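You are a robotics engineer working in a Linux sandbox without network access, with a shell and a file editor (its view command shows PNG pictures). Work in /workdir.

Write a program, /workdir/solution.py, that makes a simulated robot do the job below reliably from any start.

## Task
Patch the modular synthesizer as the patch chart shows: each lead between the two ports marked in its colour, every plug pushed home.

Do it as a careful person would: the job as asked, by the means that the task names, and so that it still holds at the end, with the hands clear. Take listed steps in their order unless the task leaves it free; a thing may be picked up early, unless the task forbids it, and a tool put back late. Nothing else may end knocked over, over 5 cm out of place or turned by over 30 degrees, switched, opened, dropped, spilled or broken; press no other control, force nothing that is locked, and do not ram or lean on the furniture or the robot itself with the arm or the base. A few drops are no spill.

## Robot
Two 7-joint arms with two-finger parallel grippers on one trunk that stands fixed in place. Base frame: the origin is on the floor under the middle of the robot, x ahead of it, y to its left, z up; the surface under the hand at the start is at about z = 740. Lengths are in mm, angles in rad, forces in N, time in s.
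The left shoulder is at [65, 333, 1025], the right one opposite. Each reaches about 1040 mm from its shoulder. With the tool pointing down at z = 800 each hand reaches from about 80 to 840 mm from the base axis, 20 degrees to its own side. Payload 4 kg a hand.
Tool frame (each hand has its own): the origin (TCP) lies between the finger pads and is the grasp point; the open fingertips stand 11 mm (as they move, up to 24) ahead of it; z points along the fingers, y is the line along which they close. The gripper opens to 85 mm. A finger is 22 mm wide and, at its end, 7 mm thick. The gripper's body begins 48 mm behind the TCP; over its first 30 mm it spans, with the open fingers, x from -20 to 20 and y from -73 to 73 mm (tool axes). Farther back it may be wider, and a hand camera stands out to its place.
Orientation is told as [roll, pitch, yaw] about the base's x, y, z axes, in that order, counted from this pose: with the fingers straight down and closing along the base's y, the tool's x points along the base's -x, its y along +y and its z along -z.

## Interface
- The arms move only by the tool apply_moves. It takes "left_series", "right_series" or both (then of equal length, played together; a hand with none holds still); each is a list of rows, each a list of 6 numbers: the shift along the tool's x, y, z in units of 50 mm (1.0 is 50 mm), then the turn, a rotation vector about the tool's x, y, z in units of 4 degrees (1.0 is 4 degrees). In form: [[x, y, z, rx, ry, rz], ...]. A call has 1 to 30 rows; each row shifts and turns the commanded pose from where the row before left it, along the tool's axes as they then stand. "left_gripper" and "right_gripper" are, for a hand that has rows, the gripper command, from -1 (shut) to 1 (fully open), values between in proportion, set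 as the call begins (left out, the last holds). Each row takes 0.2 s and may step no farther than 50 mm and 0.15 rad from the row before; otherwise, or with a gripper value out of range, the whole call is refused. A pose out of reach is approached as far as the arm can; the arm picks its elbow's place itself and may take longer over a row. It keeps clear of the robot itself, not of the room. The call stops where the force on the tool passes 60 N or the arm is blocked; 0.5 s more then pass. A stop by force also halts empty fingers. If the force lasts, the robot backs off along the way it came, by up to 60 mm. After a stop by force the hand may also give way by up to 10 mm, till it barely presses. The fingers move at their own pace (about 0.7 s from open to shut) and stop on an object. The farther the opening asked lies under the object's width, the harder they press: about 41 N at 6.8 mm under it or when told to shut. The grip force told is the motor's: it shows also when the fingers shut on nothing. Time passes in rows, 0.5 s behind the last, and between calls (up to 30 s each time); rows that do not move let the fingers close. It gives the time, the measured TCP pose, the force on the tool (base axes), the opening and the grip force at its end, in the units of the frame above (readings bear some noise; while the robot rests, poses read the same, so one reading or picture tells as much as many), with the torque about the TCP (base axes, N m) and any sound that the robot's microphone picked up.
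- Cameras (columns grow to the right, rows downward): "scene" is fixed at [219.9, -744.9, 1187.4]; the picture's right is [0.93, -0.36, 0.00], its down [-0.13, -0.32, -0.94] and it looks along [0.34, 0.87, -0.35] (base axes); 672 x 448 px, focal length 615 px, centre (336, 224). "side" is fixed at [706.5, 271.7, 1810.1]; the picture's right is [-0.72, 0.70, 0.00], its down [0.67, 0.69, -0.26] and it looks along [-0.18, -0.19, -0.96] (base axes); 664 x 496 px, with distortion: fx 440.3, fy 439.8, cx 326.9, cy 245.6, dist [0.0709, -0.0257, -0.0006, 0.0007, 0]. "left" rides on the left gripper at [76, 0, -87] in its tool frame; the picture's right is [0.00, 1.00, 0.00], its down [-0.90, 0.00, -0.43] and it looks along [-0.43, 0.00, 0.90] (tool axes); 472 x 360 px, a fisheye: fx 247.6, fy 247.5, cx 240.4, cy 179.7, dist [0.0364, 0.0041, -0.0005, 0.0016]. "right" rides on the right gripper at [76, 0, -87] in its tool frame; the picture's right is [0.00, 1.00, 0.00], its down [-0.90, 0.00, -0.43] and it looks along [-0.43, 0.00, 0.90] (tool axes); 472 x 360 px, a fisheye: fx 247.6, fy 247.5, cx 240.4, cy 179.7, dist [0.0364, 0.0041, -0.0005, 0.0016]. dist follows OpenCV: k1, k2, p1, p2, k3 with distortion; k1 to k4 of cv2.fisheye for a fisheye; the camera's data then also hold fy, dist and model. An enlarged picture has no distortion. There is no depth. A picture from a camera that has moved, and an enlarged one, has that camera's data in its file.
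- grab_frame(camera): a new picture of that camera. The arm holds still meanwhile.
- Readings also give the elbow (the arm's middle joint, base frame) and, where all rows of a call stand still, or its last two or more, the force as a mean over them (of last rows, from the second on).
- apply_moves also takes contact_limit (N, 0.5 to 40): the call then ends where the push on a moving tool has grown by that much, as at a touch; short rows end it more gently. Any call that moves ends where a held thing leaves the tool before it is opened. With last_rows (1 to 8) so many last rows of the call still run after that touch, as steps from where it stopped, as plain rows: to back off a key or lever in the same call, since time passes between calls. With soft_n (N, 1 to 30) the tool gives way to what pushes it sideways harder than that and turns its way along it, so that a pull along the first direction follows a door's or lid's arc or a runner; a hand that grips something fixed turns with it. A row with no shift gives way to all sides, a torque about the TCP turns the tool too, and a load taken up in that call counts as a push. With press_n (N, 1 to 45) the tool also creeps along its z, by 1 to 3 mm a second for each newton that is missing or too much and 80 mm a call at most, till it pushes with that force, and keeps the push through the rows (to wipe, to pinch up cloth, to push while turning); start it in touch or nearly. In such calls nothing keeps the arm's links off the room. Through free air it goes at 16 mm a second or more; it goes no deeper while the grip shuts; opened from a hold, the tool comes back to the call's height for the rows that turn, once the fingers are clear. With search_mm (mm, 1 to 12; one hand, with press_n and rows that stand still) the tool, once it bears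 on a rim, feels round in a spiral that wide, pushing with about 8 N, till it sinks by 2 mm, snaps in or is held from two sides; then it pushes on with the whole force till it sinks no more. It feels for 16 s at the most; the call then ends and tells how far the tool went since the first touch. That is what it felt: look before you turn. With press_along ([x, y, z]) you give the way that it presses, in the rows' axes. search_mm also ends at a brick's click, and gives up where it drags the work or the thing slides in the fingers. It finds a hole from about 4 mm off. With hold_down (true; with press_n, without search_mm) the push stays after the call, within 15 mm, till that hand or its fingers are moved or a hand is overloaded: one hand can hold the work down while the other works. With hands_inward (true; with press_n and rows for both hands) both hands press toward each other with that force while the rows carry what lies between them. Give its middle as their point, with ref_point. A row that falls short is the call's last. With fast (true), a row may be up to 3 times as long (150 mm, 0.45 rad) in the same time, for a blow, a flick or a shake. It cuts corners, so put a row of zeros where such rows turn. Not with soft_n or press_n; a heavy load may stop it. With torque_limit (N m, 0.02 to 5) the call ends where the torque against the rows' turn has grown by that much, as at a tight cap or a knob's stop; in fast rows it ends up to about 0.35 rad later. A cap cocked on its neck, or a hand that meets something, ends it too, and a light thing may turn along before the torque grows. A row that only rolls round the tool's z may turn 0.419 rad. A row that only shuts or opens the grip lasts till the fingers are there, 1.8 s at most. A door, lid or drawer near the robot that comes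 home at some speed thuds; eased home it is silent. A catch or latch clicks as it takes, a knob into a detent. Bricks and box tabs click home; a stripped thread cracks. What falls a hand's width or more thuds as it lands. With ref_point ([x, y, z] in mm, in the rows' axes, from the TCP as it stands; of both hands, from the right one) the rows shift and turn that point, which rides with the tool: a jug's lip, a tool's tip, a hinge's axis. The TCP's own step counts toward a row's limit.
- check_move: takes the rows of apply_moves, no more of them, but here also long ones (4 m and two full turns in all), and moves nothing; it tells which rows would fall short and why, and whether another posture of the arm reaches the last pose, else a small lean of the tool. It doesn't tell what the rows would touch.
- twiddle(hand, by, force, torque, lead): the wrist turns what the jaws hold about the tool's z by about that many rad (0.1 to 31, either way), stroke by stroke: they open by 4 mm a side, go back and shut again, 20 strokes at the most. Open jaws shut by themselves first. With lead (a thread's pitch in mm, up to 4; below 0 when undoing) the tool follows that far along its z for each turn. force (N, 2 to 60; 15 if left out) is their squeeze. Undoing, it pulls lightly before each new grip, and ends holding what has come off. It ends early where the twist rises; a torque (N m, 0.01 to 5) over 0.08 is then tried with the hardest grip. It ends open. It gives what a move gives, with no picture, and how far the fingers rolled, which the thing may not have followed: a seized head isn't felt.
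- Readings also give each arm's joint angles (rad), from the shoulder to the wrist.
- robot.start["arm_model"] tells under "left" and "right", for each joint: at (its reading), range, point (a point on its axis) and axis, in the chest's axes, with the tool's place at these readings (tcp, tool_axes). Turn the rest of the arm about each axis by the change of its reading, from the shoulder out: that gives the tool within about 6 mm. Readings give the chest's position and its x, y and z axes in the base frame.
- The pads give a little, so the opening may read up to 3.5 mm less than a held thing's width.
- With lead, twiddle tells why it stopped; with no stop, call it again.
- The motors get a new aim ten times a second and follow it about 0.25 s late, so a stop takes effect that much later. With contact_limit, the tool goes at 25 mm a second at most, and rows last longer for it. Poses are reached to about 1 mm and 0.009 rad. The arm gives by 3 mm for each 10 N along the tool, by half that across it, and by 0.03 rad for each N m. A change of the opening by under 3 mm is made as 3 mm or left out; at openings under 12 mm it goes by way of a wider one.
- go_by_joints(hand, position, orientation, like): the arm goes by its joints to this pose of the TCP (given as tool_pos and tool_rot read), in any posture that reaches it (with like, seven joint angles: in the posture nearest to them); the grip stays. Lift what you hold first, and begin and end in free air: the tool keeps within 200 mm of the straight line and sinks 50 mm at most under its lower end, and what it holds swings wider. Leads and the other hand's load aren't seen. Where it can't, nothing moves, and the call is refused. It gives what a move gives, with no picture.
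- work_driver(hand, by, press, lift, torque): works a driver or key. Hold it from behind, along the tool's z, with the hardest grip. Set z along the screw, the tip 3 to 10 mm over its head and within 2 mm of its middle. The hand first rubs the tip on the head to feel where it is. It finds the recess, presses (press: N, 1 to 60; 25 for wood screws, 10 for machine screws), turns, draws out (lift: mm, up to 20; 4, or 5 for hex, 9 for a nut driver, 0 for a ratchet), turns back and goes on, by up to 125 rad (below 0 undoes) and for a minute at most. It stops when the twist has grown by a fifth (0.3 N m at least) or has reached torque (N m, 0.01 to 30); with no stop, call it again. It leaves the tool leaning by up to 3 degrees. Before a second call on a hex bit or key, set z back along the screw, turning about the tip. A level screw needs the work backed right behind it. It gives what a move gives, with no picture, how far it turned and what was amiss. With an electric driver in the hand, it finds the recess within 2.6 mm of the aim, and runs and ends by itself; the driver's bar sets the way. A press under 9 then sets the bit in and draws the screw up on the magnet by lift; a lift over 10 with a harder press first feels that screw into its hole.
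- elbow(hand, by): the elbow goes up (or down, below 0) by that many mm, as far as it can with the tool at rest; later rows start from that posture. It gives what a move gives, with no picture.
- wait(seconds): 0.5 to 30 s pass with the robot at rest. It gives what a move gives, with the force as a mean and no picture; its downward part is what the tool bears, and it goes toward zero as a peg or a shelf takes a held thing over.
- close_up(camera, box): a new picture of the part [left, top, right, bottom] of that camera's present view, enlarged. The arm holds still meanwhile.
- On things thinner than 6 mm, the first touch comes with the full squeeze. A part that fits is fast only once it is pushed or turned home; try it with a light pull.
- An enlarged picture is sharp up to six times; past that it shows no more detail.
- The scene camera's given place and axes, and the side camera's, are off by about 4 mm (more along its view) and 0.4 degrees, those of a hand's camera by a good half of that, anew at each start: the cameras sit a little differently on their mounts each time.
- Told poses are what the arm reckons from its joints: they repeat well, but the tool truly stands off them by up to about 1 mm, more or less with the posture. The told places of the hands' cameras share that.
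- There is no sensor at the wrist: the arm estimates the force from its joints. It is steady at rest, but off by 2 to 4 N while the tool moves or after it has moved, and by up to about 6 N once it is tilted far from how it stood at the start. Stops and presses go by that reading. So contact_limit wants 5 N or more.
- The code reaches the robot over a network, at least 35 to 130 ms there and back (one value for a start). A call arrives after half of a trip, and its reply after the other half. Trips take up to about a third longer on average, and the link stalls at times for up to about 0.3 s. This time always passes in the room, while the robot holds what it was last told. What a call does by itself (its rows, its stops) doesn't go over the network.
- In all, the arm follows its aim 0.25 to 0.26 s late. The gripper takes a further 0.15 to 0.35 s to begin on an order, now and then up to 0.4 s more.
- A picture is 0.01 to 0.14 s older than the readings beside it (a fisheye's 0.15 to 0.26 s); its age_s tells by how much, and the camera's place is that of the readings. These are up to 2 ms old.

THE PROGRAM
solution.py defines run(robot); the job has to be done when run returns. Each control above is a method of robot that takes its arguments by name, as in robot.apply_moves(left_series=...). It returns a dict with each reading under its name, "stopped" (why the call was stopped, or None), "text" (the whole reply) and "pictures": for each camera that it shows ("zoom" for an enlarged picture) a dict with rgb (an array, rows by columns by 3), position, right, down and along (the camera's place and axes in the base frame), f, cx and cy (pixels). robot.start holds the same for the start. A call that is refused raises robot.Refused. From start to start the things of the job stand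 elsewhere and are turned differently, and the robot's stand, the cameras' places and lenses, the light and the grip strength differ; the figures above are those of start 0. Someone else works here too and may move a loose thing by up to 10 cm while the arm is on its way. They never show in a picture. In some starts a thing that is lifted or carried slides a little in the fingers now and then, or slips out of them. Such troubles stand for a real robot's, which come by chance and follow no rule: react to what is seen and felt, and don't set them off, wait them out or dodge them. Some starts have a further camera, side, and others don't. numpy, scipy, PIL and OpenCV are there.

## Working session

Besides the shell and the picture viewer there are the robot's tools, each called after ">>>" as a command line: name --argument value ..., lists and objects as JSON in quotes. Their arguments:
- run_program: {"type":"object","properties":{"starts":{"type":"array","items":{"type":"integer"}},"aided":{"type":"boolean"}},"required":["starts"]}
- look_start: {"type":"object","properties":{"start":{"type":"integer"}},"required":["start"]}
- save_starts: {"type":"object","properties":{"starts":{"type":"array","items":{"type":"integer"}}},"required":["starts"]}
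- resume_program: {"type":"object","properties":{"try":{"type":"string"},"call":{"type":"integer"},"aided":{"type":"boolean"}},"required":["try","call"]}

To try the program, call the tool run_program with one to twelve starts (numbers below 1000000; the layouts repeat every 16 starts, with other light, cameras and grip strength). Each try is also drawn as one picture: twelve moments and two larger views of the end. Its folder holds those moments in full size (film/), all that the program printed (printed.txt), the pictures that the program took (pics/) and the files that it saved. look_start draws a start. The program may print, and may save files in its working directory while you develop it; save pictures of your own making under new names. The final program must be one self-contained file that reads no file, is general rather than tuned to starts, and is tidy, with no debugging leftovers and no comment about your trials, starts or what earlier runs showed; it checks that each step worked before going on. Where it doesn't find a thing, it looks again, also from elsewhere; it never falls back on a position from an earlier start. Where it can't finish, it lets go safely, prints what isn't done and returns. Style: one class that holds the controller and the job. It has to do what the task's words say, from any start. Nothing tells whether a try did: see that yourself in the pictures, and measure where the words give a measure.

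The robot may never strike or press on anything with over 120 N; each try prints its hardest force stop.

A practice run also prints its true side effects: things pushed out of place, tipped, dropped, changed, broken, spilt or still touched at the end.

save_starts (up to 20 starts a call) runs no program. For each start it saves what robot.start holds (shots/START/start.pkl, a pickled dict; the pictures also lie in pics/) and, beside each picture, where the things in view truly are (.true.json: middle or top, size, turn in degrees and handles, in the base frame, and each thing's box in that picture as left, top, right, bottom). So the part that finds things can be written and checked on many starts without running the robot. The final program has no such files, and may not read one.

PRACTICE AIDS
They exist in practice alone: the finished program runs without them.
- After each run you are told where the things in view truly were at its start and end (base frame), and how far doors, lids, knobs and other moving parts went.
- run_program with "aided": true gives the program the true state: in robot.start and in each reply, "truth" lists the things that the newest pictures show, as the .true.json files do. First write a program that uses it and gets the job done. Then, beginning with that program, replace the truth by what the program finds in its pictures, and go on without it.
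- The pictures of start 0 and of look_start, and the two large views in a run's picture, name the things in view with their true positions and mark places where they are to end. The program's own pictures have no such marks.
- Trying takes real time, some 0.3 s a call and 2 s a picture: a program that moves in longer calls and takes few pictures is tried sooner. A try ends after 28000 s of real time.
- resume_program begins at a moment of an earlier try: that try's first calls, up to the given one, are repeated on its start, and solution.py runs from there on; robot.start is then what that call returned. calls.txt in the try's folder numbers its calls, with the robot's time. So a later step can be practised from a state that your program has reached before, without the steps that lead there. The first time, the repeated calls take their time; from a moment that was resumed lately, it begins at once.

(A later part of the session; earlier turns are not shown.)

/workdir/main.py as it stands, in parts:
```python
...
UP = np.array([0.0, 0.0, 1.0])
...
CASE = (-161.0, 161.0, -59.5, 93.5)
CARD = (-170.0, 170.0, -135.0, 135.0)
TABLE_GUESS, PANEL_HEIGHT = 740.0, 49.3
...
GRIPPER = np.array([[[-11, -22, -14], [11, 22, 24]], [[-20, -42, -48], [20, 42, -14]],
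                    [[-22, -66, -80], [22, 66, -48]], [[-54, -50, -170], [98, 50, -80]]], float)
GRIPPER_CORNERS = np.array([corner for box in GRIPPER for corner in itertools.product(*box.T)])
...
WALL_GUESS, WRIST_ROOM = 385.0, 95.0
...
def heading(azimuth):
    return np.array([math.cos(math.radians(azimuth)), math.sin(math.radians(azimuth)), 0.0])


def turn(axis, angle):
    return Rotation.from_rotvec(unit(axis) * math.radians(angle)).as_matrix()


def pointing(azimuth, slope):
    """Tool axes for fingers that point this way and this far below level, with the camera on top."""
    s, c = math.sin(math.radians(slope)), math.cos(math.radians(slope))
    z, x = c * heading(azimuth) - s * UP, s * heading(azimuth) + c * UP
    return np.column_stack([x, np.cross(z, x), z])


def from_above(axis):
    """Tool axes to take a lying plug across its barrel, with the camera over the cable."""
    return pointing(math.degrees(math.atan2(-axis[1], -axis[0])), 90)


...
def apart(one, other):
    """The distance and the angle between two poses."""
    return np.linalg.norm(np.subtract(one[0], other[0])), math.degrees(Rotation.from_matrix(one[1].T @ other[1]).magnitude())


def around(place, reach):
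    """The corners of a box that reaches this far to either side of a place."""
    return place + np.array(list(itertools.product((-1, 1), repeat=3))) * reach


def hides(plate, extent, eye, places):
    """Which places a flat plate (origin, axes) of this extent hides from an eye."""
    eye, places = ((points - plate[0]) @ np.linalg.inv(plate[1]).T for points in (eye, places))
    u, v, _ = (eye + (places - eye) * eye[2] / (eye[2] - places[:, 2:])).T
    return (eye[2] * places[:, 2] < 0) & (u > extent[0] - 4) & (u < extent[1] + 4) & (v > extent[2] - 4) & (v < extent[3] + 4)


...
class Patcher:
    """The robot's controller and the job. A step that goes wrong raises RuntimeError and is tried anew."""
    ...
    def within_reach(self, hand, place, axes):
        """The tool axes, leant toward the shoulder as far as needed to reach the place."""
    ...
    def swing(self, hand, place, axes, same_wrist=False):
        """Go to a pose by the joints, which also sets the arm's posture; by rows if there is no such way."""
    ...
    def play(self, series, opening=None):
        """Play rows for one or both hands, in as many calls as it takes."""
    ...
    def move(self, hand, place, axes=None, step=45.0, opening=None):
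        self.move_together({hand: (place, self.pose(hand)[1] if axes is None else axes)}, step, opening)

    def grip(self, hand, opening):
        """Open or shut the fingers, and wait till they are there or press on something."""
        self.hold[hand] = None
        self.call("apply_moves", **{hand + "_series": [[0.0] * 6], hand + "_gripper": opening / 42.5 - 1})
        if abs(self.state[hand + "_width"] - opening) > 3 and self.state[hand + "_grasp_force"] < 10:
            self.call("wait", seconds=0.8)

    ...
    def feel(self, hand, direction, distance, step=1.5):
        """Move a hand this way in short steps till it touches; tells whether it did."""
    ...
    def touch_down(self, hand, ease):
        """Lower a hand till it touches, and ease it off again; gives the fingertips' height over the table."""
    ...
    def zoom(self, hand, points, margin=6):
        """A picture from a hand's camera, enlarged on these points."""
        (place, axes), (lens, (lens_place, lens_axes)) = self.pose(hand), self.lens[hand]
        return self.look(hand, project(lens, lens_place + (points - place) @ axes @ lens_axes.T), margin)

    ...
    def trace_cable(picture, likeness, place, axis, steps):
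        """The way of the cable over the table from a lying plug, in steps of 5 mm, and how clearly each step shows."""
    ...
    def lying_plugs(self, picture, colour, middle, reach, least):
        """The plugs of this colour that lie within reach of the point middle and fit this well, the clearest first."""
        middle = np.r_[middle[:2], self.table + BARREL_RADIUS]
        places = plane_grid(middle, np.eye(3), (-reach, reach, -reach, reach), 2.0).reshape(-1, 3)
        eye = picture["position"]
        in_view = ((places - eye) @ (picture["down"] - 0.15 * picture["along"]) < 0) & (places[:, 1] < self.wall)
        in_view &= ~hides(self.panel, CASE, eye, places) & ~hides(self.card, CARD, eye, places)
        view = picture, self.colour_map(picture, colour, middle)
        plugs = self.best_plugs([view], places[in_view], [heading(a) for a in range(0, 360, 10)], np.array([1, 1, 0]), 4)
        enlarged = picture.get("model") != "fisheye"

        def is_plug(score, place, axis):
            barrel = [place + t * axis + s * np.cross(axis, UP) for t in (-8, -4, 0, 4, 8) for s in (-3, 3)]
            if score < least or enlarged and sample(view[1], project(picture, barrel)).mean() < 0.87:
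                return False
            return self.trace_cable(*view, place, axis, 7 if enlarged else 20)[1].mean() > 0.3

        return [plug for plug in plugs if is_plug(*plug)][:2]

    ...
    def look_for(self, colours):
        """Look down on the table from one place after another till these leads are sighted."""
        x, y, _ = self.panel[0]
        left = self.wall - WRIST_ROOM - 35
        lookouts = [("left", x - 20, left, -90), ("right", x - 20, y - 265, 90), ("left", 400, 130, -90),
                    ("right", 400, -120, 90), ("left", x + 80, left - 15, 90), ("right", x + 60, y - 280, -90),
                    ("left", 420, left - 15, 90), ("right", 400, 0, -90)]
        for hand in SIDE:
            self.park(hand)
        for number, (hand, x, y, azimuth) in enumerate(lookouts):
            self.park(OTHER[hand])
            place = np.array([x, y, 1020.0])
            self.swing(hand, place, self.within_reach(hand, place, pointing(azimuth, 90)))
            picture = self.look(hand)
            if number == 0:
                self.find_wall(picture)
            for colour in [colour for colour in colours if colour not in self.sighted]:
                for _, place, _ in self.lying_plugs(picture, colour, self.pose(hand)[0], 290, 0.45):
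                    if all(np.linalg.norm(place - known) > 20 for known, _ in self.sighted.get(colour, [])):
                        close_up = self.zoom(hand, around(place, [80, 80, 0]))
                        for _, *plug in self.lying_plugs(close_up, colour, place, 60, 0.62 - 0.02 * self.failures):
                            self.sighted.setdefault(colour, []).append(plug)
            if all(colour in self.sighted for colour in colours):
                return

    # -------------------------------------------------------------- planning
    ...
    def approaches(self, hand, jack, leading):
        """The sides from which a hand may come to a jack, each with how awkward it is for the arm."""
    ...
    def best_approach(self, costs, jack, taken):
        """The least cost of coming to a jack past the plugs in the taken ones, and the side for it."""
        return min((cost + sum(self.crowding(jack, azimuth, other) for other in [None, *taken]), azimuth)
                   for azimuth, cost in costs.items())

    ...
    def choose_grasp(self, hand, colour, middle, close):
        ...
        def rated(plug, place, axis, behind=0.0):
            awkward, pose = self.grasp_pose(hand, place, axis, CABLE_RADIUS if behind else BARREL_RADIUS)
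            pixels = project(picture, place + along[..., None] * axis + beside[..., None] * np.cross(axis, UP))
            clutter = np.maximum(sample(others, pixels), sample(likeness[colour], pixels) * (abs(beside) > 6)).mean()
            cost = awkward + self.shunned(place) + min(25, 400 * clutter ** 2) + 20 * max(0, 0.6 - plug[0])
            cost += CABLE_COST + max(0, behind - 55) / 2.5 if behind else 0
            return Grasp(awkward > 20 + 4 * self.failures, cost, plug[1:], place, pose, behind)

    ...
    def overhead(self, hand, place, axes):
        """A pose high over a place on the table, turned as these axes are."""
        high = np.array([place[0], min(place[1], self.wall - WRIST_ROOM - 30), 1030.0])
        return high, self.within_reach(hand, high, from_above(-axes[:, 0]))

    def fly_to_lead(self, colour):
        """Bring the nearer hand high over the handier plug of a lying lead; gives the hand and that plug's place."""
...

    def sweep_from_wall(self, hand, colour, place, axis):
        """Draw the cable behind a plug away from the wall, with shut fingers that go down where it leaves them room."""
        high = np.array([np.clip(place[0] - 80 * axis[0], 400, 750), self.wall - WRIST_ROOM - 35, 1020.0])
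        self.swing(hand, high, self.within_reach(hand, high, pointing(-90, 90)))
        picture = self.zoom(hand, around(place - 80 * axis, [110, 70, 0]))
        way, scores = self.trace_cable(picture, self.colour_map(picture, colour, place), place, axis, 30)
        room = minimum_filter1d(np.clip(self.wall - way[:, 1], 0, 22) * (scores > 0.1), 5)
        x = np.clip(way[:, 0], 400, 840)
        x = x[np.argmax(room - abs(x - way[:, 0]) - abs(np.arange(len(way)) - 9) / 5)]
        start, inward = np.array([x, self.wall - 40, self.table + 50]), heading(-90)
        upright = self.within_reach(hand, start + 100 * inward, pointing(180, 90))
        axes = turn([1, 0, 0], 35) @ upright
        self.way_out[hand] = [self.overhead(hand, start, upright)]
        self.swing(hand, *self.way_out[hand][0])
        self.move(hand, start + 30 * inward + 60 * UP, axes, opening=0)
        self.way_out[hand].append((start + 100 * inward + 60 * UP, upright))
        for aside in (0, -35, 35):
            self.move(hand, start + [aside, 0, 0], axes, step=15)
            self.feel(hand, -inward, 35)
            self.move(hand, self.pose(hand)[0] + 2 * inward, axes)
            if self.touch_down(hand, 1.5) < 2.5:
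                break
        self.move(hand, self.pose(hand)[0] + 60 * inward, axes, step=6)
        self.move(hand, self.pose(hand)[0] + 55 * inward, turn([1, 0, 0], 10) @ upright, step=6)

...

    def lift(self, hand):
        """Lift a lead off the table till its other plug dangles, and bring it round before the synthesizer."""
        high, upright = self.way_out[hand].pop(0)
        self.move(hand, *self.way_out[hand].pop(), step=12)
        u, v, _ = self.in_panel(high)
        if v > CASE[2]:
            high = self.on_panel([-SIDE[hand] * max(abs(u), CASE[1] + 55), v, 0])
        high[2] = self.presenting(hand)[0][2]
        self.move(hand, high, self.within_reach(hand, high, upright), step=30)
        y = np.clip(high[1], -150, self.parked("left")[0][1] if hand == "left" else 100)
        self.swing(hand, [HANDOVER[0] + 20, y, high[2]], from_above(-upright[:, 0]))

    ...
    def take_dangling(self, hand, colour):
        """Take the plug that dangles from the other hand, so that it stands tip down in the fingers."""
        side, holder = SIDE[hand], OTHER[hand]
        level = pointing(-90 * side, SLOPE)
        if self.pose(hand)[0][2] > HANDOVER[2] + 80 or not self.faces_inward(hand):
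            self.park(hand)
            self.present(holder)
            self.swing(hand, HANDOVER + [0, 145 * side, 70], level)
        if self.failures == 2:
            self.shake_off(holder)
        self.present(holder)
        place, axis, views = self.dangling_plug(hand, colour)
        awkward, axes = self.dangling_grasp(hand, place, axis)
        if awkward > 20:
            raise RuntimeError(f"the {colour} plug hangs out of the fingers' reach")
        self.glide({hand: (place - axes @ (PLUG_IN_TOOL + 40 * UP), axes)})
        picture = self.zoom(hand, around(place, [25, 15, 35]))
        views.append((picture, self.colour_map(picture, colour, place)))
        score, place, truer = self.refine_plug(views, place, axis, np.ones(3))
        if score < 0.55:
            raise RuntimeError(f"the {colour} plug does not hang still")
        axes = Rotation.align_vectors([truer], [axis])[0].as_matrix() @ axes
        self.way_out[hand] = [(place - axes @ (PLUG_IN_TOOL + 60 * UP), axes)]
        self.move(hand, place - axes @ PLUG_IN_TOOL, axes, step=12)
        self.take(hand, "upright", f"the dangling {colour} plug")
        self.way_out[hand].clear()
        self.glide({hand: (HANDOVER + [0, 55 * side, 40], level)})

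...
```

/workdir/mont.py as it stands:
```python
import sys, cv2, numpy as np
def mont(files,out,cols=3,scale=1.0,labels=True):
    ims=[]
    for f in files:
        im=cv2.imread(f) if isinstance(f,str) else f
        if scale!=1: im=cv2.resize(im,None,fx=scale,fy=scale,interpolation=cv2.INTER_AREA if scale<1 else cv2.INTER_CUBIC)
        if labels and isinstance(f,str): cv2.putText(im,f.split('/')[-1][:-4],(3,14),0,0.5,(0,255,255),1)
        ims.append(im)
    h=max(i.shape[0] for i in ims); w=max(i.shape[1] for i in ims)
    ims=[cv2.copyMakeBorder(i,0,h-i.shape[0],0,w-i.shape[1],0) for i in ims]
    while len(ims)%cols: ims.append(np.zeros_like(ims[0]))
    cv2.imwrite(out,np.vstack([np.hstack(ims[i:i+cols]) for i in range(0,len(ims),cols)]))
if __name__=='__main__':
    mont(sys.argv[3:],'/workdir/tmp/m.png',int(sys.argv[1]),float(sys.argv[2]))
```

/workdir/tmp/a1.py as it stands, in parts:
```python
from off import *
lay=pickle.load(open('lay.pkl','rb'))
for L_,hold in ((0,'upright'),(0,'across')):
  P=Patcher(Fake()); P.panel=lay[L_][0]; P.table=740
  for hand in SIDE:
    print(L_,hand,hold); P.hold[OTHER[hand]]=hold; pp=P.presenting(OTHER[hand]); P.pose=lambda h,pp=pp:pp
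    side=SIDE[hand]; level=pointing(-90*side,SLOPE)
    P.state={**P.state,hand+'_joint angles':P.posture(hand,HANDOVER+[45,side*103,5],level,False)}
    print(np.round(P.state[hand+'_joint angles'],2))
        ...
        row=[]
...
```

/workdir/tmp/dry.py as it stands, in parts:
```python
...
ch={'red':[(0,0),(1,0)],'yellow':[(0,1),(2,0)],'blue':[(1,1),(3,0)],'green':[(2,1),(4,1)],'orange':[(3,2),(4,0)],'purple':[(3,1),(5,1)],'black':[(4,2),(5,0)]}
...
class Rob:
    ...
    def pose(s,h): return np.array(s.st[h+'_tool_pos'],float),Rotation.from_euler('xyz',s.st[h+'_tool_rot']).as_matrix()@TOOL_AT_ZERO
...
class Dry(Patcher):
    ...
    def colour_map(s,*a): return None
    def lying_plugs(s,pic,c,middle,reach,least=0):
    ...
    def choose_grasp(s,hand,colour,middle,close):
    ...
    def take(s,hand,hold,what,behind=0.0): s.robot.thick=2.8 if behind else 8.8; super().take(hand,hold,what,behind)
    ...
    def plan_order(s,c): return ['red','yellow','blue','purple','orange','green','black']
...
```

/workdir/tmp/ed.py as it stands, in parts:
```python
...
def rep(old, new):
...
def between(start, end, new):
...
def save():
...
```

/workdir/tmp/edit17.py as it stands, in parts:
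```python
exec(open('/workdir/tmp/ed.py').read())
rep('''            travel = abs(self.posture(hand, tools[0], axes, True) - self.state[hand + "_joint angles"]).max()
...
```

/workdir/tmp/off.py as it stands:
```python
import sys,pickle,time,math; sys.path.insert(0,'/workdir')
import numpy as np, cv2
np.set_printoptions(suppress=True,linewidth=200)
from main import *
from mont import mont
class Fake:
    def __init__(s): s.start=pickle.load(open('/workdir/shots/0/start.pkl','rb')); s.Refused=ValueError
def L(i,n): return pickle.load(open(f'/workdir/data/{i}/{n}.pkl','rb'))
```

View /workdir/tmp/m.png

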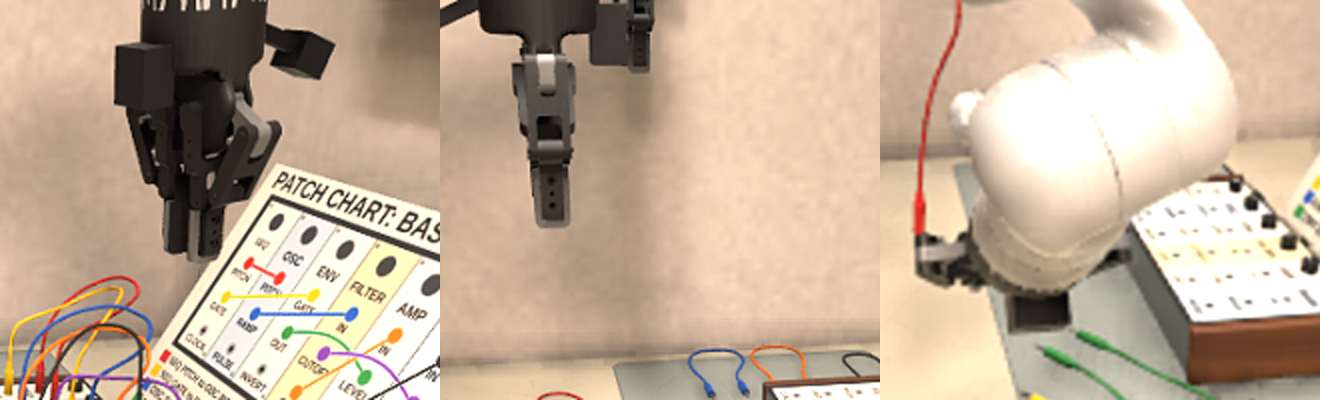

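```bash
cd /workdir/tmp && cat > pl.py <<'EOF'
from off import *
from dry import ch,lay
for i in range(16):
    P=Patcher(Fake()); P.panel=lay[i][0]; P.table=740; P.wall=P.panel[0][1]+400
    o=P.plan_order(ch); taken=[]; s=''
    for c in o:
        a,b=ch[c]; x=P.best_approach(P.approaches('left',a,True),a,taken); y=P.best_approach(P.approaches('right',b,False),b,taken+[a]); taken+=[a,b]; s+=f' {c[:3]} {x[1]},{y[1]}'
    print(i,s)
EOF
python3 pl.py > pl_before.txt
cat > edit18.py <<'EOF'
exec(open('/workdir/tmp/ed.py').read())
rep('''                    [[-22, -66, -80], [22, 66, -48]], [[-54, -50, -170], [98, 50, -80]]], float)''',
'''                    [[-22, -66, -80], [22, 66, -48]], [[-54, -50, -170], [54, 50, -80]],
                    [[54, -22, -170], [98, 22, -80]]], float)''')
rep('CARD = (-170.0, 170.0, -135.0, 135.0)','CARD = (-170.0, 170.0, -135.0, 120.0)')
rep('''        in_view &= ~hides(self.panel, CASE, eye, places) & ~hides(self.card, CARD, eye, places)
''','''        printed = CARD if colour == "black" else CASE
        in_view &= ~hides(self.panel, CASE, eye, places) & ~hides(self.card, printed, eye, places)
''')
rep('''        enlarged = picture.get("model") != "fisheye"
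''','''        enlarged = picture.get("model") != "fisheye"
        if enlarged and colour == "black":
            least -= 0.1  # Its own shadow makes a black plug look wider.
''')
rep('''        """Look down on the table from one place after another till these leads are sighted."""
''','''        """Look down on the table from one place after another till these leads are sighted, by both their plugs
        if one has not been enough."""
        def wanted():
            return [colour for colour in colours if len(self.sighted.get(colour, [])) < (2 if self.failures > 1 else 1)]

''')
rep('''            for colour in [colour for colour in colours if colour not in self.sighted]:''','''            for colour in wanted():''')
rep('''                        for _, *plug in self.lying_plugs(close_up, colour, place, 60, 0.62 - 0.02 * self.failures):
                            self.sighted.setdefault(colour, []).append(plug)
            if all(colour in self.sighted for colour in colours):
                return
''','''                        for _, *plug in self.lying_plugs(close_up, colour, place, 60, 0.62 - 0.02 * self.failures):
                            self.sighted.setdefault(colour, []).append(plug)
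            if not wanted():
                return
''')
rep('awkward > 20 + 4 * self.failures','awkward > 20 + 6 * self.failures')
rep('''        if awkward > 20:
''','''        if awkward > 20 + 6 * self.failures:
''')
between('    def sweep_from_wall(','    def lift(','''    def take_from_wall(self, hand, colour, place, axis):
        """Draw the cable behind a plug away from the wall, with shut fingers that go down where it leaves them room,
        and take it before it springs back."""
        high = np.array([np.clip(place[0] - 80 * axis[0], 400, 750), self.wall - WRIST_ROOM - 35, 1020.0])
        self.swing(hand, high, self.within_reach(hand, high, pointing(-90, 90)))
        picture = self.zoom(hand, around(place - 80 * axis, [110, 70, 0]))
        way, scores = self.trace_cable(picture, self.colour_map(picture, colour, place), place, axis, 30)
        room = minimum_filter1d(np.clip(self.wall - way[:, 1], 0, 20) * (scores > 0.1), 5)
        x = np.clip(way[:, 0], 400, 840)
        k = np.argmax(room - abs(x - way[:, 0]) - abs(np.arange(len(way)) - 5) / 3)
        start, inward, ahead = np.array([x[k], self.wall - 40, self.table + 50]), heading(-90), np.sign(place[0] - way[-1, 0])
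        upright, aslant = (self.within_reach(hand, start + 60 * inward, from_above([ahead, y, 0])) for y in (0, -0.6))
        axes = turn([1, 0, 0], 35) @ upright
        self.way_out[hand] = [self.overhead(hand, start, upright)]
        self.swing(hand, *self.way_out[hand][0])
        self.move(hand, start + 30 * inward + 60 * UP, axes, opening=0)
        self.way_out[hand].append((start + 80 * inward + 40 * UP, upright))
        for aside in (0, 20, -20):
            self.move(hand, start + [ahead * aside, 0, 0], axes, step=15)
            self.feel(hand, -inward, 35)
            self.move(hand, self.pose(hand)[0] + 2 * inward, axes)
            if self.touch_down(hand, 1.5) < 2.5:
                break
        self.move(hand, self.pose(hand)[0] + 45 * inward, axes, step=6)
        self.move(hand, self.pose(hand)[0] + 30 * inward, aslant, step=6)
        self.move(hand, self.pose(hand)[0] - 1.5 * UP, aslant, opening=42)
        self.grip(hand, 42)
        hop = np.array([14 * UP, 20 * ahead * np.cross([ahead, -0.6, 0], UP), -14 * UP])
        self.play({hand: np.pad(hop @ aslant / 50, ((0, 0), (0, 3))).tolist()})
        self.take(hand, "across", f"the {colour} lead by the wall", 30.0 + 5 * k)

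    def take_lying(self, hand, colour, grasp):
        """Go down on a lying lead and take it."""
        tool, axes = grasp.pose
        self.way_out[hand] = [self.overhead(hand, tool, axes)]
        if apart(self.pose(hand), self.way_out[hand][0])[1] > 10:
            self.swing(hand, *self.way_out[hand][0])
        hover = tool - 100 * axes[:, 2]
        hover[1] = min(hover[1], tool[1])
        self.move(hand, hover, self.within_reach(hand, hover, axes), opening=18)
        if not grasp.behind:
            grasp = self.choose_grasp(hand, colour, grasp.place, close=True)
            if max(apart((tool, axes), grasp.pose)) > 40:
                raise RuntimeError(f"the {colour} lead does not lie still")
            tool, axes = grasp.pose
        self.way_out[hand].append((tool + 60 * UP, axes))
        self.move(hand, tool + 50 * UP, axes, step=25)
        if self.touch_down(hand, 0.2 if grasp.behind else max(0.5, 2.2 - 12 * math.hypot(*axes[:2, 2]))) > 6:
            raise RuntimeError(f"the fingers came down on something beside the {colour} lead")
        self.take(hand, "across", f"the {colour} lead on the table", grasp.behind)

    def pick_up(self, colour):
        """Take a lying lead at or near a plug, and lift it."""
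        hand, place = self.fly_to_lead(colour)
        grasp = self.choose_grasp(hand, colour, place, close=False)
        self.missed.append(grasp.place)
        if not grasp.barred:
            self.take_lying(hand, colour, grasp)
        elif grasp.place[1] > self.wall - 70:
            self.take_from_wall(hand, colour, *grasp.plug)
        else:
            raise RuntimeError(f"the {colour} lead lay out of the fingers' reach")
        self.missed.clear()
        self.lift(hand)

''')
save()
EOF
cat ed.py; python3 edit18.py && python3 pl.py > pl_after.txt; diff pl_before.txt pl_after.txt; python3 a1.py | head -9; python3 -c "
import numpy as np
for a in (1,-1): print(a, a*np.cross([a,-0.6,0],[0,0,1]))"
```

```text
s = open('/workdir/main.py').read()
def rep(old, new):
    global s
    assert s.count(old) == 1, (s.count(old), old)
    s = s.replace(old, new)
def between(start, end, new):
    global s
    assert s.count(start) == 1, (s.count(start), start)
    i = s.index(start); j = s.index(end, i)
    s = s[:i] + new + s[j:]
def save():
    open('/workdir/main.py', 'w').write(s)
0 left upright
[ 0.14  0.72  0.29  2.08  1.8  -1.19 -0.38]
 0  0/36/  0   0/36/  0   0/36/  0   0/36/  0   0/36/  0   0/36/  0   0/36/  0   0/36/  0   0/36/  0   0/36/  0   0/36/  0   0/36/  0 
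 6  0/36/  6   0/39/  6   1/40/ 16   2/42/  6   1/40/ 16   0/39/  6   0/36/  6   0/33/  6   0/31/  6   0/30/  6   0/31/  6   0/33/  6 
12  0/35/ 12   2/41/ 12   8/44/ 19   5/38/ 76   3/38/ 46   1/38/ 19   0/35/ 12   0/29/ 12   0/25/ 12   0/24/ 12   0/25/ 12   0/29/ 12 
20  0/34/ 20   3/44/ 20  11/48/ 25   7/44/ 63   3/39/ 49   1/39/ 25   0/34/ 20   0/24/ 20   0/18/ 20   0/16/ 20   0/18/ 20   0/24/ 20 
30  1/38/ 33   0/45/ 30   3/53/ 33   4/45/ 66   2/45/ 42   0/45/ 30   0/31/ 30   0/18/ 30   0/ 9/ 30   0/ 6/ 30   0/ 9/ 30   0/18/ 30 
45  1/34/ 47  12/55/ 47  12/55/ 47   9/45/ 74   2/45/ 54   0/45/ 45   0/25/ 45   0/ 7/ 45   0/-5/ 45  23/ 1/ 63   0/-5/ 45   0/ 7/ 45 
65 10/50/ 78   8/50/ 67  33/50/ 96! 14/50/ 78   4/38/ 71   1/26/ 67   0/14/ 65   1/ 3/ 67  34/-7/ 71! 37/14/107   3/ 3/ 78   3/14/ 71 
1 [-0.6 -1.   0. ]
-1 [ 0.6 -1.  -0. ]
```

```bash
cd /workdir; wc -l main.py; sed -n 1,420p main.py
```

```text
1410 main.py
"""Patch a modular synthesizer as its chart shows.

A plug that lies on the table can only be taken from above, across its barrel, and cannot be pushed
home in that grip. So one hand lifts a lead by one plug, the other hand takes the plug that dangles,
tip down, and the first hand lets go and takes its own plug anew in the same way. Then each hand
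finds its jack with its own camera and presses its plug home. Lengths are in mm, angles in degrees.
"""
import collections
import functools
import itertools
import math

import cv2
import numpy as np
from scipy.ndimage import map_coordinates, minimum_filter1d
from scipy.optimize import least_squares
from scipy.spatial.transform import Rotation

UP = np.array([0.0, 0.0, 1.0])
SIDE = {"left": 1, "right": -1}
OTHER = {"left": "right", "right": "left"}
TOOL_AT_ZERO = np.diag([-1.0, 1.0, -1.0])

# Hue and its tolerance for each colour of lead; black is told by its darkness.
HUES = {"red": (-2, 12), "orange": (22, 11), "yellow": (47, 13), "green": (133, 35),
        "blue": (224, 22), "purple": (276, 26)}

# The panel, in its own axes: to the right, away from the robot, up. A jack is (column, row from the far side).
JACKS = {(c, r): np.array([(c - 2.5) * 48, (1 - r) * 33, 0.0]) for c in range(6) for r in range(3)}
KNOBS = np.array([[(c - 2.5) * 48, 73.0, 18.0] for c in range(6)])
FIELD = (-144.0, 144.0, -53.5, 87.5)
CASE = (-161.0, 161.0, -59.5, 93.5)
CARD = (-170.0, 170.0, -135.0, 120.0)
TABLE_GUESS, PANEL_HEIGHT = 740.0, 49.3
MAP_SCALE = 0.6

# A plug's place is the middle of its barrel, its axis points to the tip.
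BARREL_RADIUS, CABLE_RADIUS, PIN, SEATED = 4.5, 1.8, 14.0, 12.8
SLOPE = 36.0
PLUG_IN_TOOL = np.array([-6.2, 0.0, 20.4])
PIN_IN_TOOL = PLUG_IN_TOOL + 20 * np.array([-math.cos(math.radians(SLOPE)), 0.0, math.sin(math.radians(SLOPE))])

# How far the arm gives along the tool's axes for each newton on a plug that it holds.
GIVE = np.array([0.7, 0.7, 0.3])

# The gripper as boxes in the tool frame (low corner, high corner), and the arm's reach to its wrist.
GRIPPER = np.array([[[-11, -22, -14], [11, 22, 24]], [[-20, -42, -48], [20, 42, -14]],
                    [[-22, -66, -80], [22, 66, -48]], [[-54, -50, -170], [54, 50, -80]],
                    [[54, -22, -170], [98, 22, -80]]], float)
GRIPPER_CORNERS = np.array([corner for box in GRIPPER for corner in itertools.product(*box.T)])
WRIST_BACK, WRIST_NEAR, WRIST_FAR = 310.0, 262.0, 712.0

# A wall stands on the left: how near to the panel's middle till it is measured, and the wrist's room from it.
WALL_GUESS, WRIST_ROOM = 385.0, 95.0

# Where a plug dangles while it changes hands: over the free table before the synthesizer.
HANDOVER = np.array([400.0, 0.0, 865.0])

# A way to take a lying lead: whether it is barred, its cost, the plug (place, axis), where the fingers shut, the
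# tool's pose, and how far behind the plug that is. The cable is held less firmly, so a grasp on it costs more.
Grasp = collections.namedtuple("Grasp", "barred cost plug place pose behind")
CABLE_COST = 12.0


def unit(v):
    v = np.asarray(v, float)
    return v / np.linalg.norm(v, axis=-1, keepdims=True)


def heading(azimuth):
    return np.array([math.cos(math.radians(azimuth)), math.sin(math.radians(azimuth)), 0.0])


def turn(axis, angle):
    return Rotation.from_rotvec(unit(axis) * math.radians(angle)).as_matrix()


def pointing(azimuth, slope):
    """Tool axes for fingers that point this way and this far below level, with the camera on top."""
    s, c = math.sin(math.radians(slope)), math.cos(math.radians(slope))
    z, x = c * heading(azimuth) - s * UP, s * heading(azimuth) + c * UP
    return np.column_stack([x, np.cross(z, x), z])


def from_above(axis):
    """Tool axes to take a lying plug across its barrel, with the camera over the cable."""
    return pointing(math.degrees(math.atan2(-axis[1], -axis[0])), 90)


def between(start, end, fraction):
    """The pose (place, axes) at this fraction of the straight way from one pose to another."""
    rotation = Rotation.from_matrix(start[1].T @ end[1]).as_rotvec()
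    return start[0] + fraction * np.subtract(end[0], start[0]), start[1] @ cv2.Rodrigues(rotation * fraction)[0]


def apart(one, other):
    """The distance and the angle between two poses."""
    return np.linalg.norm(np.subtract(one[0], other[0])), math.degrees(Rotation.from_matrix(one[1].T @ other[1]).magnitude())


def around(place, reach):
    """The corners of a box that reaches this far to either side of a place."""
    return place + np.array(list(itertools.product((-1, 1), repeat=3))) * reach


def hides(plate, extent, eye, places):
    """Which places a flat plate (origin, axes) of this extent hides from an eye."""
    eye, places = ((points - plate[0]) @ np.linalg.inv(plate[1]).T for points in (eye, places))
    u, v, _ = (eye + (places - eye) * eye[2] / (eye[2] - places[:, 2:])).T
    return (eye[2] * places[:, 2] < 0) & (u > extent[0] - 4) & (u < extent[1] + 4) & (v > extent[2] - 4) & (v < extent[3] + 4)


def gripper_gap(points):
    """How far points of the tool frame lie outside the gripper; below 0 they are inside it."""
    beyond = np.maximum(GRIPPER[:, 0] - points[..., None, :], points[..., None, :] - GRIPPER[:, 1])
    return (np.linalg.norm(np.maximum(beyond, 0), axis=-1) + np.minimum(beyond.max(-1), 0)).min(-1)


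def project(picture, points):
    """The pixels (column, row) at which a picture shows points of the base frame."""
    d = np.asarray(points, float) - picture["position"]
    x, y, z = d @ picture["right"], d @ picture["down"], d @ picture["along"]
    if picture.get("model") == "fisheye":
        r = np.hypot(x, y) + 1e-9
        t = np.arctan2(r, z)
        gain = t * np.polyval([*picture["dist"][::-1], 1.0], t * t) / r
    else:
        gain = 1.0 / np.maximum(z, 1.0)
    return np.stack([picture["f"] * x * gain + picture["cx"],
                     picture.get("fy", picture["f"]) * y * gain + picture["cy"]], -1)


def sample(image, pixels):
    return map_coordinates(image, [pixels[..., 1], pixels[..., 0]], order=1, cval=0.0)


def plane_grid(origin, axes, extent, scale):
    """Points of a plane, laid out as a picture of it from above."""
    u, v = np.meshgrid(np.arange(extent[0], extent[1] + 1e-6, scale), np.arange(extent[3], extent[2] - 1e-6, -scale))
    return origin + u[..., None] * axes[:, 0] + v[..., None] * axes[:, 1]


def rectify(picture, grid):
    pixels = project(picture, grid).astype(np.float32)
    return cv2.remap(picture["rgb"], pixels[..., 0], pixels[..., 1], cv2.INTER_LINEAR).astype(np.float32)


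def balanced_hsv(rgb):
    """Hue, saturation and value, with the picture's colour cast taken out."""
    rgb = cv2.GaussianBlur(rgb.astype(np.float32), (0, 0), 0.7) + 1
    grey = rgb.mean(2, keepdims=True)
    cast = np.median((rgb / grey)[grey[..., 0] >= np.percentile(grey, 40)], axis=0)
    return cv2.split(cv2.cvtColor((rgb / cast).astype(np.float32), cv2.COLOR_RGB2HSV))


def surround(image, size):
    """The brightness that would be there without the dark marks narrower than size pixels."""
    return cv2.morphologyEx(image, cv2.MORPH_CLOSE, np.ones((int(size) | 1,) * 2, np.uint8)) + 1


def peak(scores):
    """The highest score and its place (column, row), to a fraction of a pixel."""
    _, best, _, (x, y) = cv2.minMaxLoc(scores)
    place = np.array([x, y], float)
    for k, (line, i) in enumerate(((scores[y], x), (scores[:, x], y))):
        if 0 < i < len(line) - 1:
            place[k] += 0.5 * (line[i + 1] - line[i - 1]) / (2 * line[i] - line[i - 1] - line[i + 1] + 1e-12)
    return best, place


class Patcher:
    """The robot's controller and the job. A step that goes wrong raises RuntimeError and is tried anew."""

    def __init__(self, robot):
        self.robot = robot
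        self.state = robot.start
        self.arms = robot.start["arm_model"]
        self.chest = np.array(robot.start["chest position"], float)
        self.lens = {hand: (robot.start["pictures"][hand], self.pose(hand)) for hand in SIDE}
        self.camera_shift = {hand: np.zeros(3) for hand in SIDE}
        self.hold = {hand: None for hand in SIDE}
        self.behind = {hand: 0.0 for hand in SIDE}
        self.way_out = {hand: [] for hand in SIDE}
        self.panel = self.panel_map = self.table = self.wall = self.card = self.chart = None
        self.sighted = {}
        self.missed = []
        self.seated = {}
        self.proud = {}
        self.failures = 0
        self.random = np.random.default_rng(0)

    # ------------------------------------------------------------------ arms

    def pose(self, hand):
        axes = Rotation.from_euler("xyz", self.state[hand + "_tool_rot"]).as_matrix() @ TOOL_AT_ZERO
        return np.array(self.state[hand + "_tool_pos"], float), axes

    def call(self, control, **arguments):
        """Use a control, keep its readings, and notice a plug that has left the fingers."""
        self.state = reply = getattr(self.robot, control)(**arguments)
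        if reply["stopped"] and any(self.hold.values()):
            self.state = self.robot.wait(seconds=0.8)
        for hand in SIDE:
            if self.hold[hand] and self.state[hand + "_width"] < 0.4:
                self.hold[hand] = None
                raise RuntimeError(f"the lead slipped out of the {hand} hand")
            if self.hold[hand] == "upright" and not self.on_barrel(hand):
                self.hold[hand] = "askew"
                raise RuntimeError(f"the plug slid in the {hand} hand")
        return reply

    def on_barrel(self, hand):
        return 7.5 < self.state[hand + "_width"] < 10.5

    def shoulder(self, hand):
        return self.chest + self.arms[hand]["point"][1]

    def wrist_offset(self, hand, place, axes):
        return place - WRIST_BACK * axes[:, 2] - self.shoulder(hand)

    def clear_of_shoulder(self, hand, place, axes):
        """The place, raised if the arm cannot fold far enough for it."""
        offset = self.wrist_offset(hand, place, axes)
        if np.linalg.norm(offset) >= WRIST_NEAR:
            return place
        return place + UP * (math.sqrt(WRIST_NEAR ** 2 - offset[:2] @ offset[:2]) - offset[2])

    def within_reach(self, hand, place, axes):
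        """The tool axes, leant toward the shoulder as far as needed to reach the place."""
        hinge = np.cross(place - self.shoulder(hand), UP)
        for lean in range(0, 46, 2):
            leant = turn(hinge, lean) @ axes
            if np.linalg.norm(self.wrist_offset(hand, place, leant)) <= WRIST_FAR:
                break
        return leant

    def forward(self, hand, angles):
        """The tool's place and axes and each joint's point and axis at these joint angles."""
        arm = self.arms[hand]
        axes, shift, points, directions = np.eye(3), self.chest, [], []
        for point, axis, change in zip(np.array(arm["point"]), unit(arm["axis"]), angles - np.array(arm["at"])):
            points.append(axes @ point + shift)
            directions.append(axes @ axis)
            axes = axes @ cv2.Rodrigues(axis * change)[0]
            shift = points[-1] - axes @ point
        return axes @ arm["tcp"] + shift, axes @ np.array(arm["tool_axes"]).T, np.array(points), np.array(directions)

    def posture(self, hand, place, axes, same_wrist):
        """Joint angles for a pose, with the elbow up and a little inward, and the wrist bent upward or as it is now."""
        angles = np.array([0.3, 0.6, 0.3, 1.8, 1.5, -0.8, 0.0])
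        for _ in range(100):
            tool, tool_axes, points, directions = self.forward(hand, angles)
            line = unit(points[5] - points[1]) * SIDE[hand]
            up, elbow = unit(UP - line * line[2]), points[3] - points[1]
            lean = unit(elbow) @ unit((points[5] - points[1]) * [1, 1, 0])
            swivel = max(np.interp(-axes[2, 2], [0.7, 0.95], [10, 25]), np.interp(lean, [0.1, 0.45], [28, 10]))
            error = np.r_[(place - tool) / 300, Rotation.from_matrix(axes @ tool_axes.T).as_rotvec(),
                          math.radians(swivel) - math.atan2(elbow @ np.cross(line, up), elbow @ up)]
            if abs(error).max() < 1e-3:
                break
            jacobian = np.vstack([np.cross(directions, tool - points).T / 300, directions.T,
                                  np.r_[directions[:3] @ line, np.zeros(4)]])
            step = jacobian.T @ np.linalg.solve(jacobian @ jacobian.T + 1e-3 * np.eye(7), error)
            angles += step * min(1.0, 0.4 / abs(step).max())
        wrist = np.sign(self.state[hand + "_joint angles"][5]) if same_wrist else -1
        for middle, sign in ((1, 1), (3, 1), (5, wrist)):
            if angles[middle] * sign < 0:
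                angles[middle - 1:middle + 2] += math.pi, -2 * angles[middle], math.pi
        return (angles + math.pi) % (2 * math.pi) - math.pi

    def swing(self, hand, place, axes, same_wrist=False):
        """Go to a pose by the joints, which also sets the arm's posture; by rows if there is no such way."""
        place = self.clear_of_shoulder(hand, np.asarray(place, float), axes)
        orientation = Rotation.from_matrix(axes @ TOOL_AT_ZERO).as_euler("xyz").tolist()
        for like in (self.posture(hand, place, axes, same_wrist).tolist(), list(self.state[hand + "_joint angles"])):
            try:
                reply = self.call("go_by_joints", hand=hand, position=place.tolist(), orientation=orientation, like=like)
            except self.robot.Refused:
                continue
            if reply["stopped"]:
                raise RuntimeError(f"the {hand} arm was stopped: {reply['stopped']}")
            return
        self.play(self.rows({hand: (place, axes)}, 30))
        if not self.is_at(hand, place, axes):
            raise RuntimeError(f"the {hand} arm found no way")

    def is_at(self, hand, place, axes):
        distance, angle = apart(self.pose(hand), (self.clear_of_shoulder(hand, place, axes), axes))
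        return distance < 12 and angle < 6

    def glide(self, targets):
        """Take one hand, or both by turns, along a straight way in short swings, so that no elbow strays."""
        starts = {hand: self.pose(hand) for hand in targets}
        distance, angle = np.max([apart(starts[hand], targets[hand]) for hand in targets], axis=0)
        count = math.ceil(max(distance / (75 if len(targets) == 2 else 200), angle / 45))
        leeway = np.clip(0.1 * distance + 0.4 * angle, 6, 30)
        done = 0.0
        while max(distance, angle) > 2 and done < 0.999:
            for shorter in (1, 0.7, 0.5, 0.35, 0.25):
                fraction = min(1.0, done + shorter / count)
                poses = {hand: between(starts[hand], targets[hand], fraction) for hand in targets}
                if all(self.straying(hand, *pose) < leeway for hand, pose in poses.items()):
                    break
            for hand in sorted(poses, key=lambda each: -apart(poses[each], self.pose(OTHER[each]))[0]):
                self.swing(hand, *poses[hand], same_wrist=True)
            done = fraction

    def straying(self, hand, place, axes):
        """How far the tool would leave the straight line half way through a swing to this pose."""
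        place = self.clear_of_shoulder(hand, place, axes)
        halfway = (self.posture(hand, place, axes, True) + self.state[hand + "_joint angles"]) / 2
        return np.linalg.norm(self.forward(hand, halfway)[0] - (place + self.pose(hand)[0]) / 2)

    def rows(self, targets, step):
        """Rows that ease each hand along a straight way to its target, round the shoulder if need be."""
        def count(starts, ends, spare):
            distance, angle = np.max([apart(starts[hand], ends[hand]) for hand in targets], axis=0)
            return max(1, math.ceil(spare * max(distance / step, angle / 8)))

        starts = before = {hand: self.pose(hand) for hand in targets}
        series = {hand: [] for hand in targets}
        for even in np.linspace(0, 1, count(starts, targets, 1.3) + 1)[1:]:
            eased = 0.5 * even + 0.25 * (1 - math.cos(math.pi * even))
            poses = {hand: between(starts[hand], targets[hand], eased) for hand in targets}
            poses = {hand: (self.clear_of_shoulder(hand, *pose), pose[1]) for hand, pose in poses.items()}
            parts = np.linspace(0, 1, count(before, poses, 1) + 1)
            for hand in targets:
                way = [between(before[hand], poses[hand], part) for part in parts]
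                series[hand] += [[*(a.T @ (q - p) / 50), *(Rotation.from_matrix(a.T @ b).as_rotvec(degrees=True) / 4)]
                                 for (p, a), (q, b) in zip(way, way[1:])]
            before = poses
        return series

    def play(self, series, opening=None):
        """Play rows for one or both hands, in as many calls as it takes."""
        for first in range(0, len(next(iter(series.values()))), 29):
            arguments = {hand + "_series": rows[first:first + 29] + [[0.0] * 6] for hand, rows in series.items()}
            if opening is not None:
                arguments.update({hand + "_gripper": opening / 42.5 - 1 for hand in series})
            stopped = self.call("apply_moves", **arguments)["stopped"]
            if stopped:
                raise RuntimeError(f"a move was stopped: {stopped}")

    def move_together(self, targets, step=45.0, opening=None):
        """Move one or both hands by rows; where an arm falls short, it goes the rest of the way by its joints."""
        targets = {hand: (np.asarray(place, float), axes) for hand, (place, axes) in targets.items()}
        self.play(self.rows(targets, step), opening)
        for hand, target in targets.items():
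            if not self.is_at(hand, *target):
                self.swing(hand, *target, same_wrist=True)

    def move(self, hand, place, axes=None, step=45.0, opening=None):
        self.move_together({hand: (place, self.pose(hand)[1] if axes is None else axes)}, step, opening)

    def grip(self, hand, opening):
        """Open or shut the fingers, and wait till they are there or press on something."""
        self.hold[hand] = None
        self.call("apply_moves", **{hand + "_series": [[0.0] * 6], hand + "_gripper": opening / 42.5 - 1})
        if abs(self.state[hand + "_width"] - opening) > 3 and self.state[hand + "_grasp_force"] < 10:
            self.call("wait", seconds=0.8)

    def take(self, hand, hold, what, behind=0.0):
        """Shut the fingers on a plug's barrel, or on the cable this far behind it, or else open them again."""
        opening = self.state[hand + "_width"]
        self.grip(hand, 0)
        if not (1.5 < self.state[hand + "_width"] < 4.5 if behind else self.on_barrel(hand)):
            self.grip(hand, opening)
            raise RuntimeError(f"{what} was missed")
        self.hold[hand], self.behind[hand] = hold, behind

    def feel(self, hand, direction, distance, step=1.5):
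        """Move a hand this way in short steps till it touches; tells whether it did."""
        start, axes = self.pose(hand)
        for _ in range(8):
            before = (self.pose(hand)[0] - start) @ direction
            count = min(30, round((distance - before) / step))
            if count < 1:
                return False
            self.call("apply_moves", **{hand + "_series": [[*(axes.T @ direction * step / 50), 0, 0, 0]] * count},
                      contact_limit=6)
            if (self.pose(hand)[0] - start) @ direction < before + 0.7 * step:
                return True
        return True

    def touch_down(self, hand, ease):
        """Lower a hand till it touches, and ease it off again; gives the fingertips' height over the table."""
        axes = self.pose(hand)[1]
        lowest = self.table + abs(axes[2]) @ [11, self.state[hand + "_width"] / 2 + 7, 24]
        if not self.feel(hand, -UP, self.pose(hand)[0][2] - lowest - 10, step=4):
            self.feel(hand, -UP, 25)
        height = self.pose(hand)[0][2] - lowest
        self.move(hand, self.pose(hand)[0] + (ease if height < 2.5 else 0.3) * UP, axes)
        return height

    def back_out(self, hand):
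        """Leave the synthesizer or the table by the way that the hand came."""
        while self.way_out[hand]:
            self.move(hand, *self.way_out[hand].pop(), step=25)

    def points_down(self, hand):
        return self.pose(hand)[1][2, 2] < -0.85

    def parked(self, hand):
        """The pose of a hand that is out of the way: up and to its own side."""
        y = self.wall - WRIST_ROOM - 85 if hand == "left" else -265.0
        return np.array([450.0, y, 1070.0]), pointing(-80 * SIDE[hand], 80)

    def wayside(self, hand, place):
        """A pose between a place and the parked one, so that the hand turns and tilts one after the other."""
        middle = (place + self.parked(hand)[0]) / 2
        room = (self.wall - WRIST_ROOM - 25 - middle[1]) / 250 if hand == "left" else 1.0
        return middle, pointing(-SIDE[hand] * math.degrees(math.asin(np.clip(room, 0, 0.85))), SLOPE)

    def park(self, hand):
        self.back_out(hand)
        if self.pose(hand)[0][2] < 1015 and not self.points_down(hand):
            self.glide({hand: self.wayside(hand, self.pose(hand)[0])})
        if max(apart(self.pose(hand), self.parked(hand))) > 10:
            self.swing(hand, *self.parked(hand))
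```

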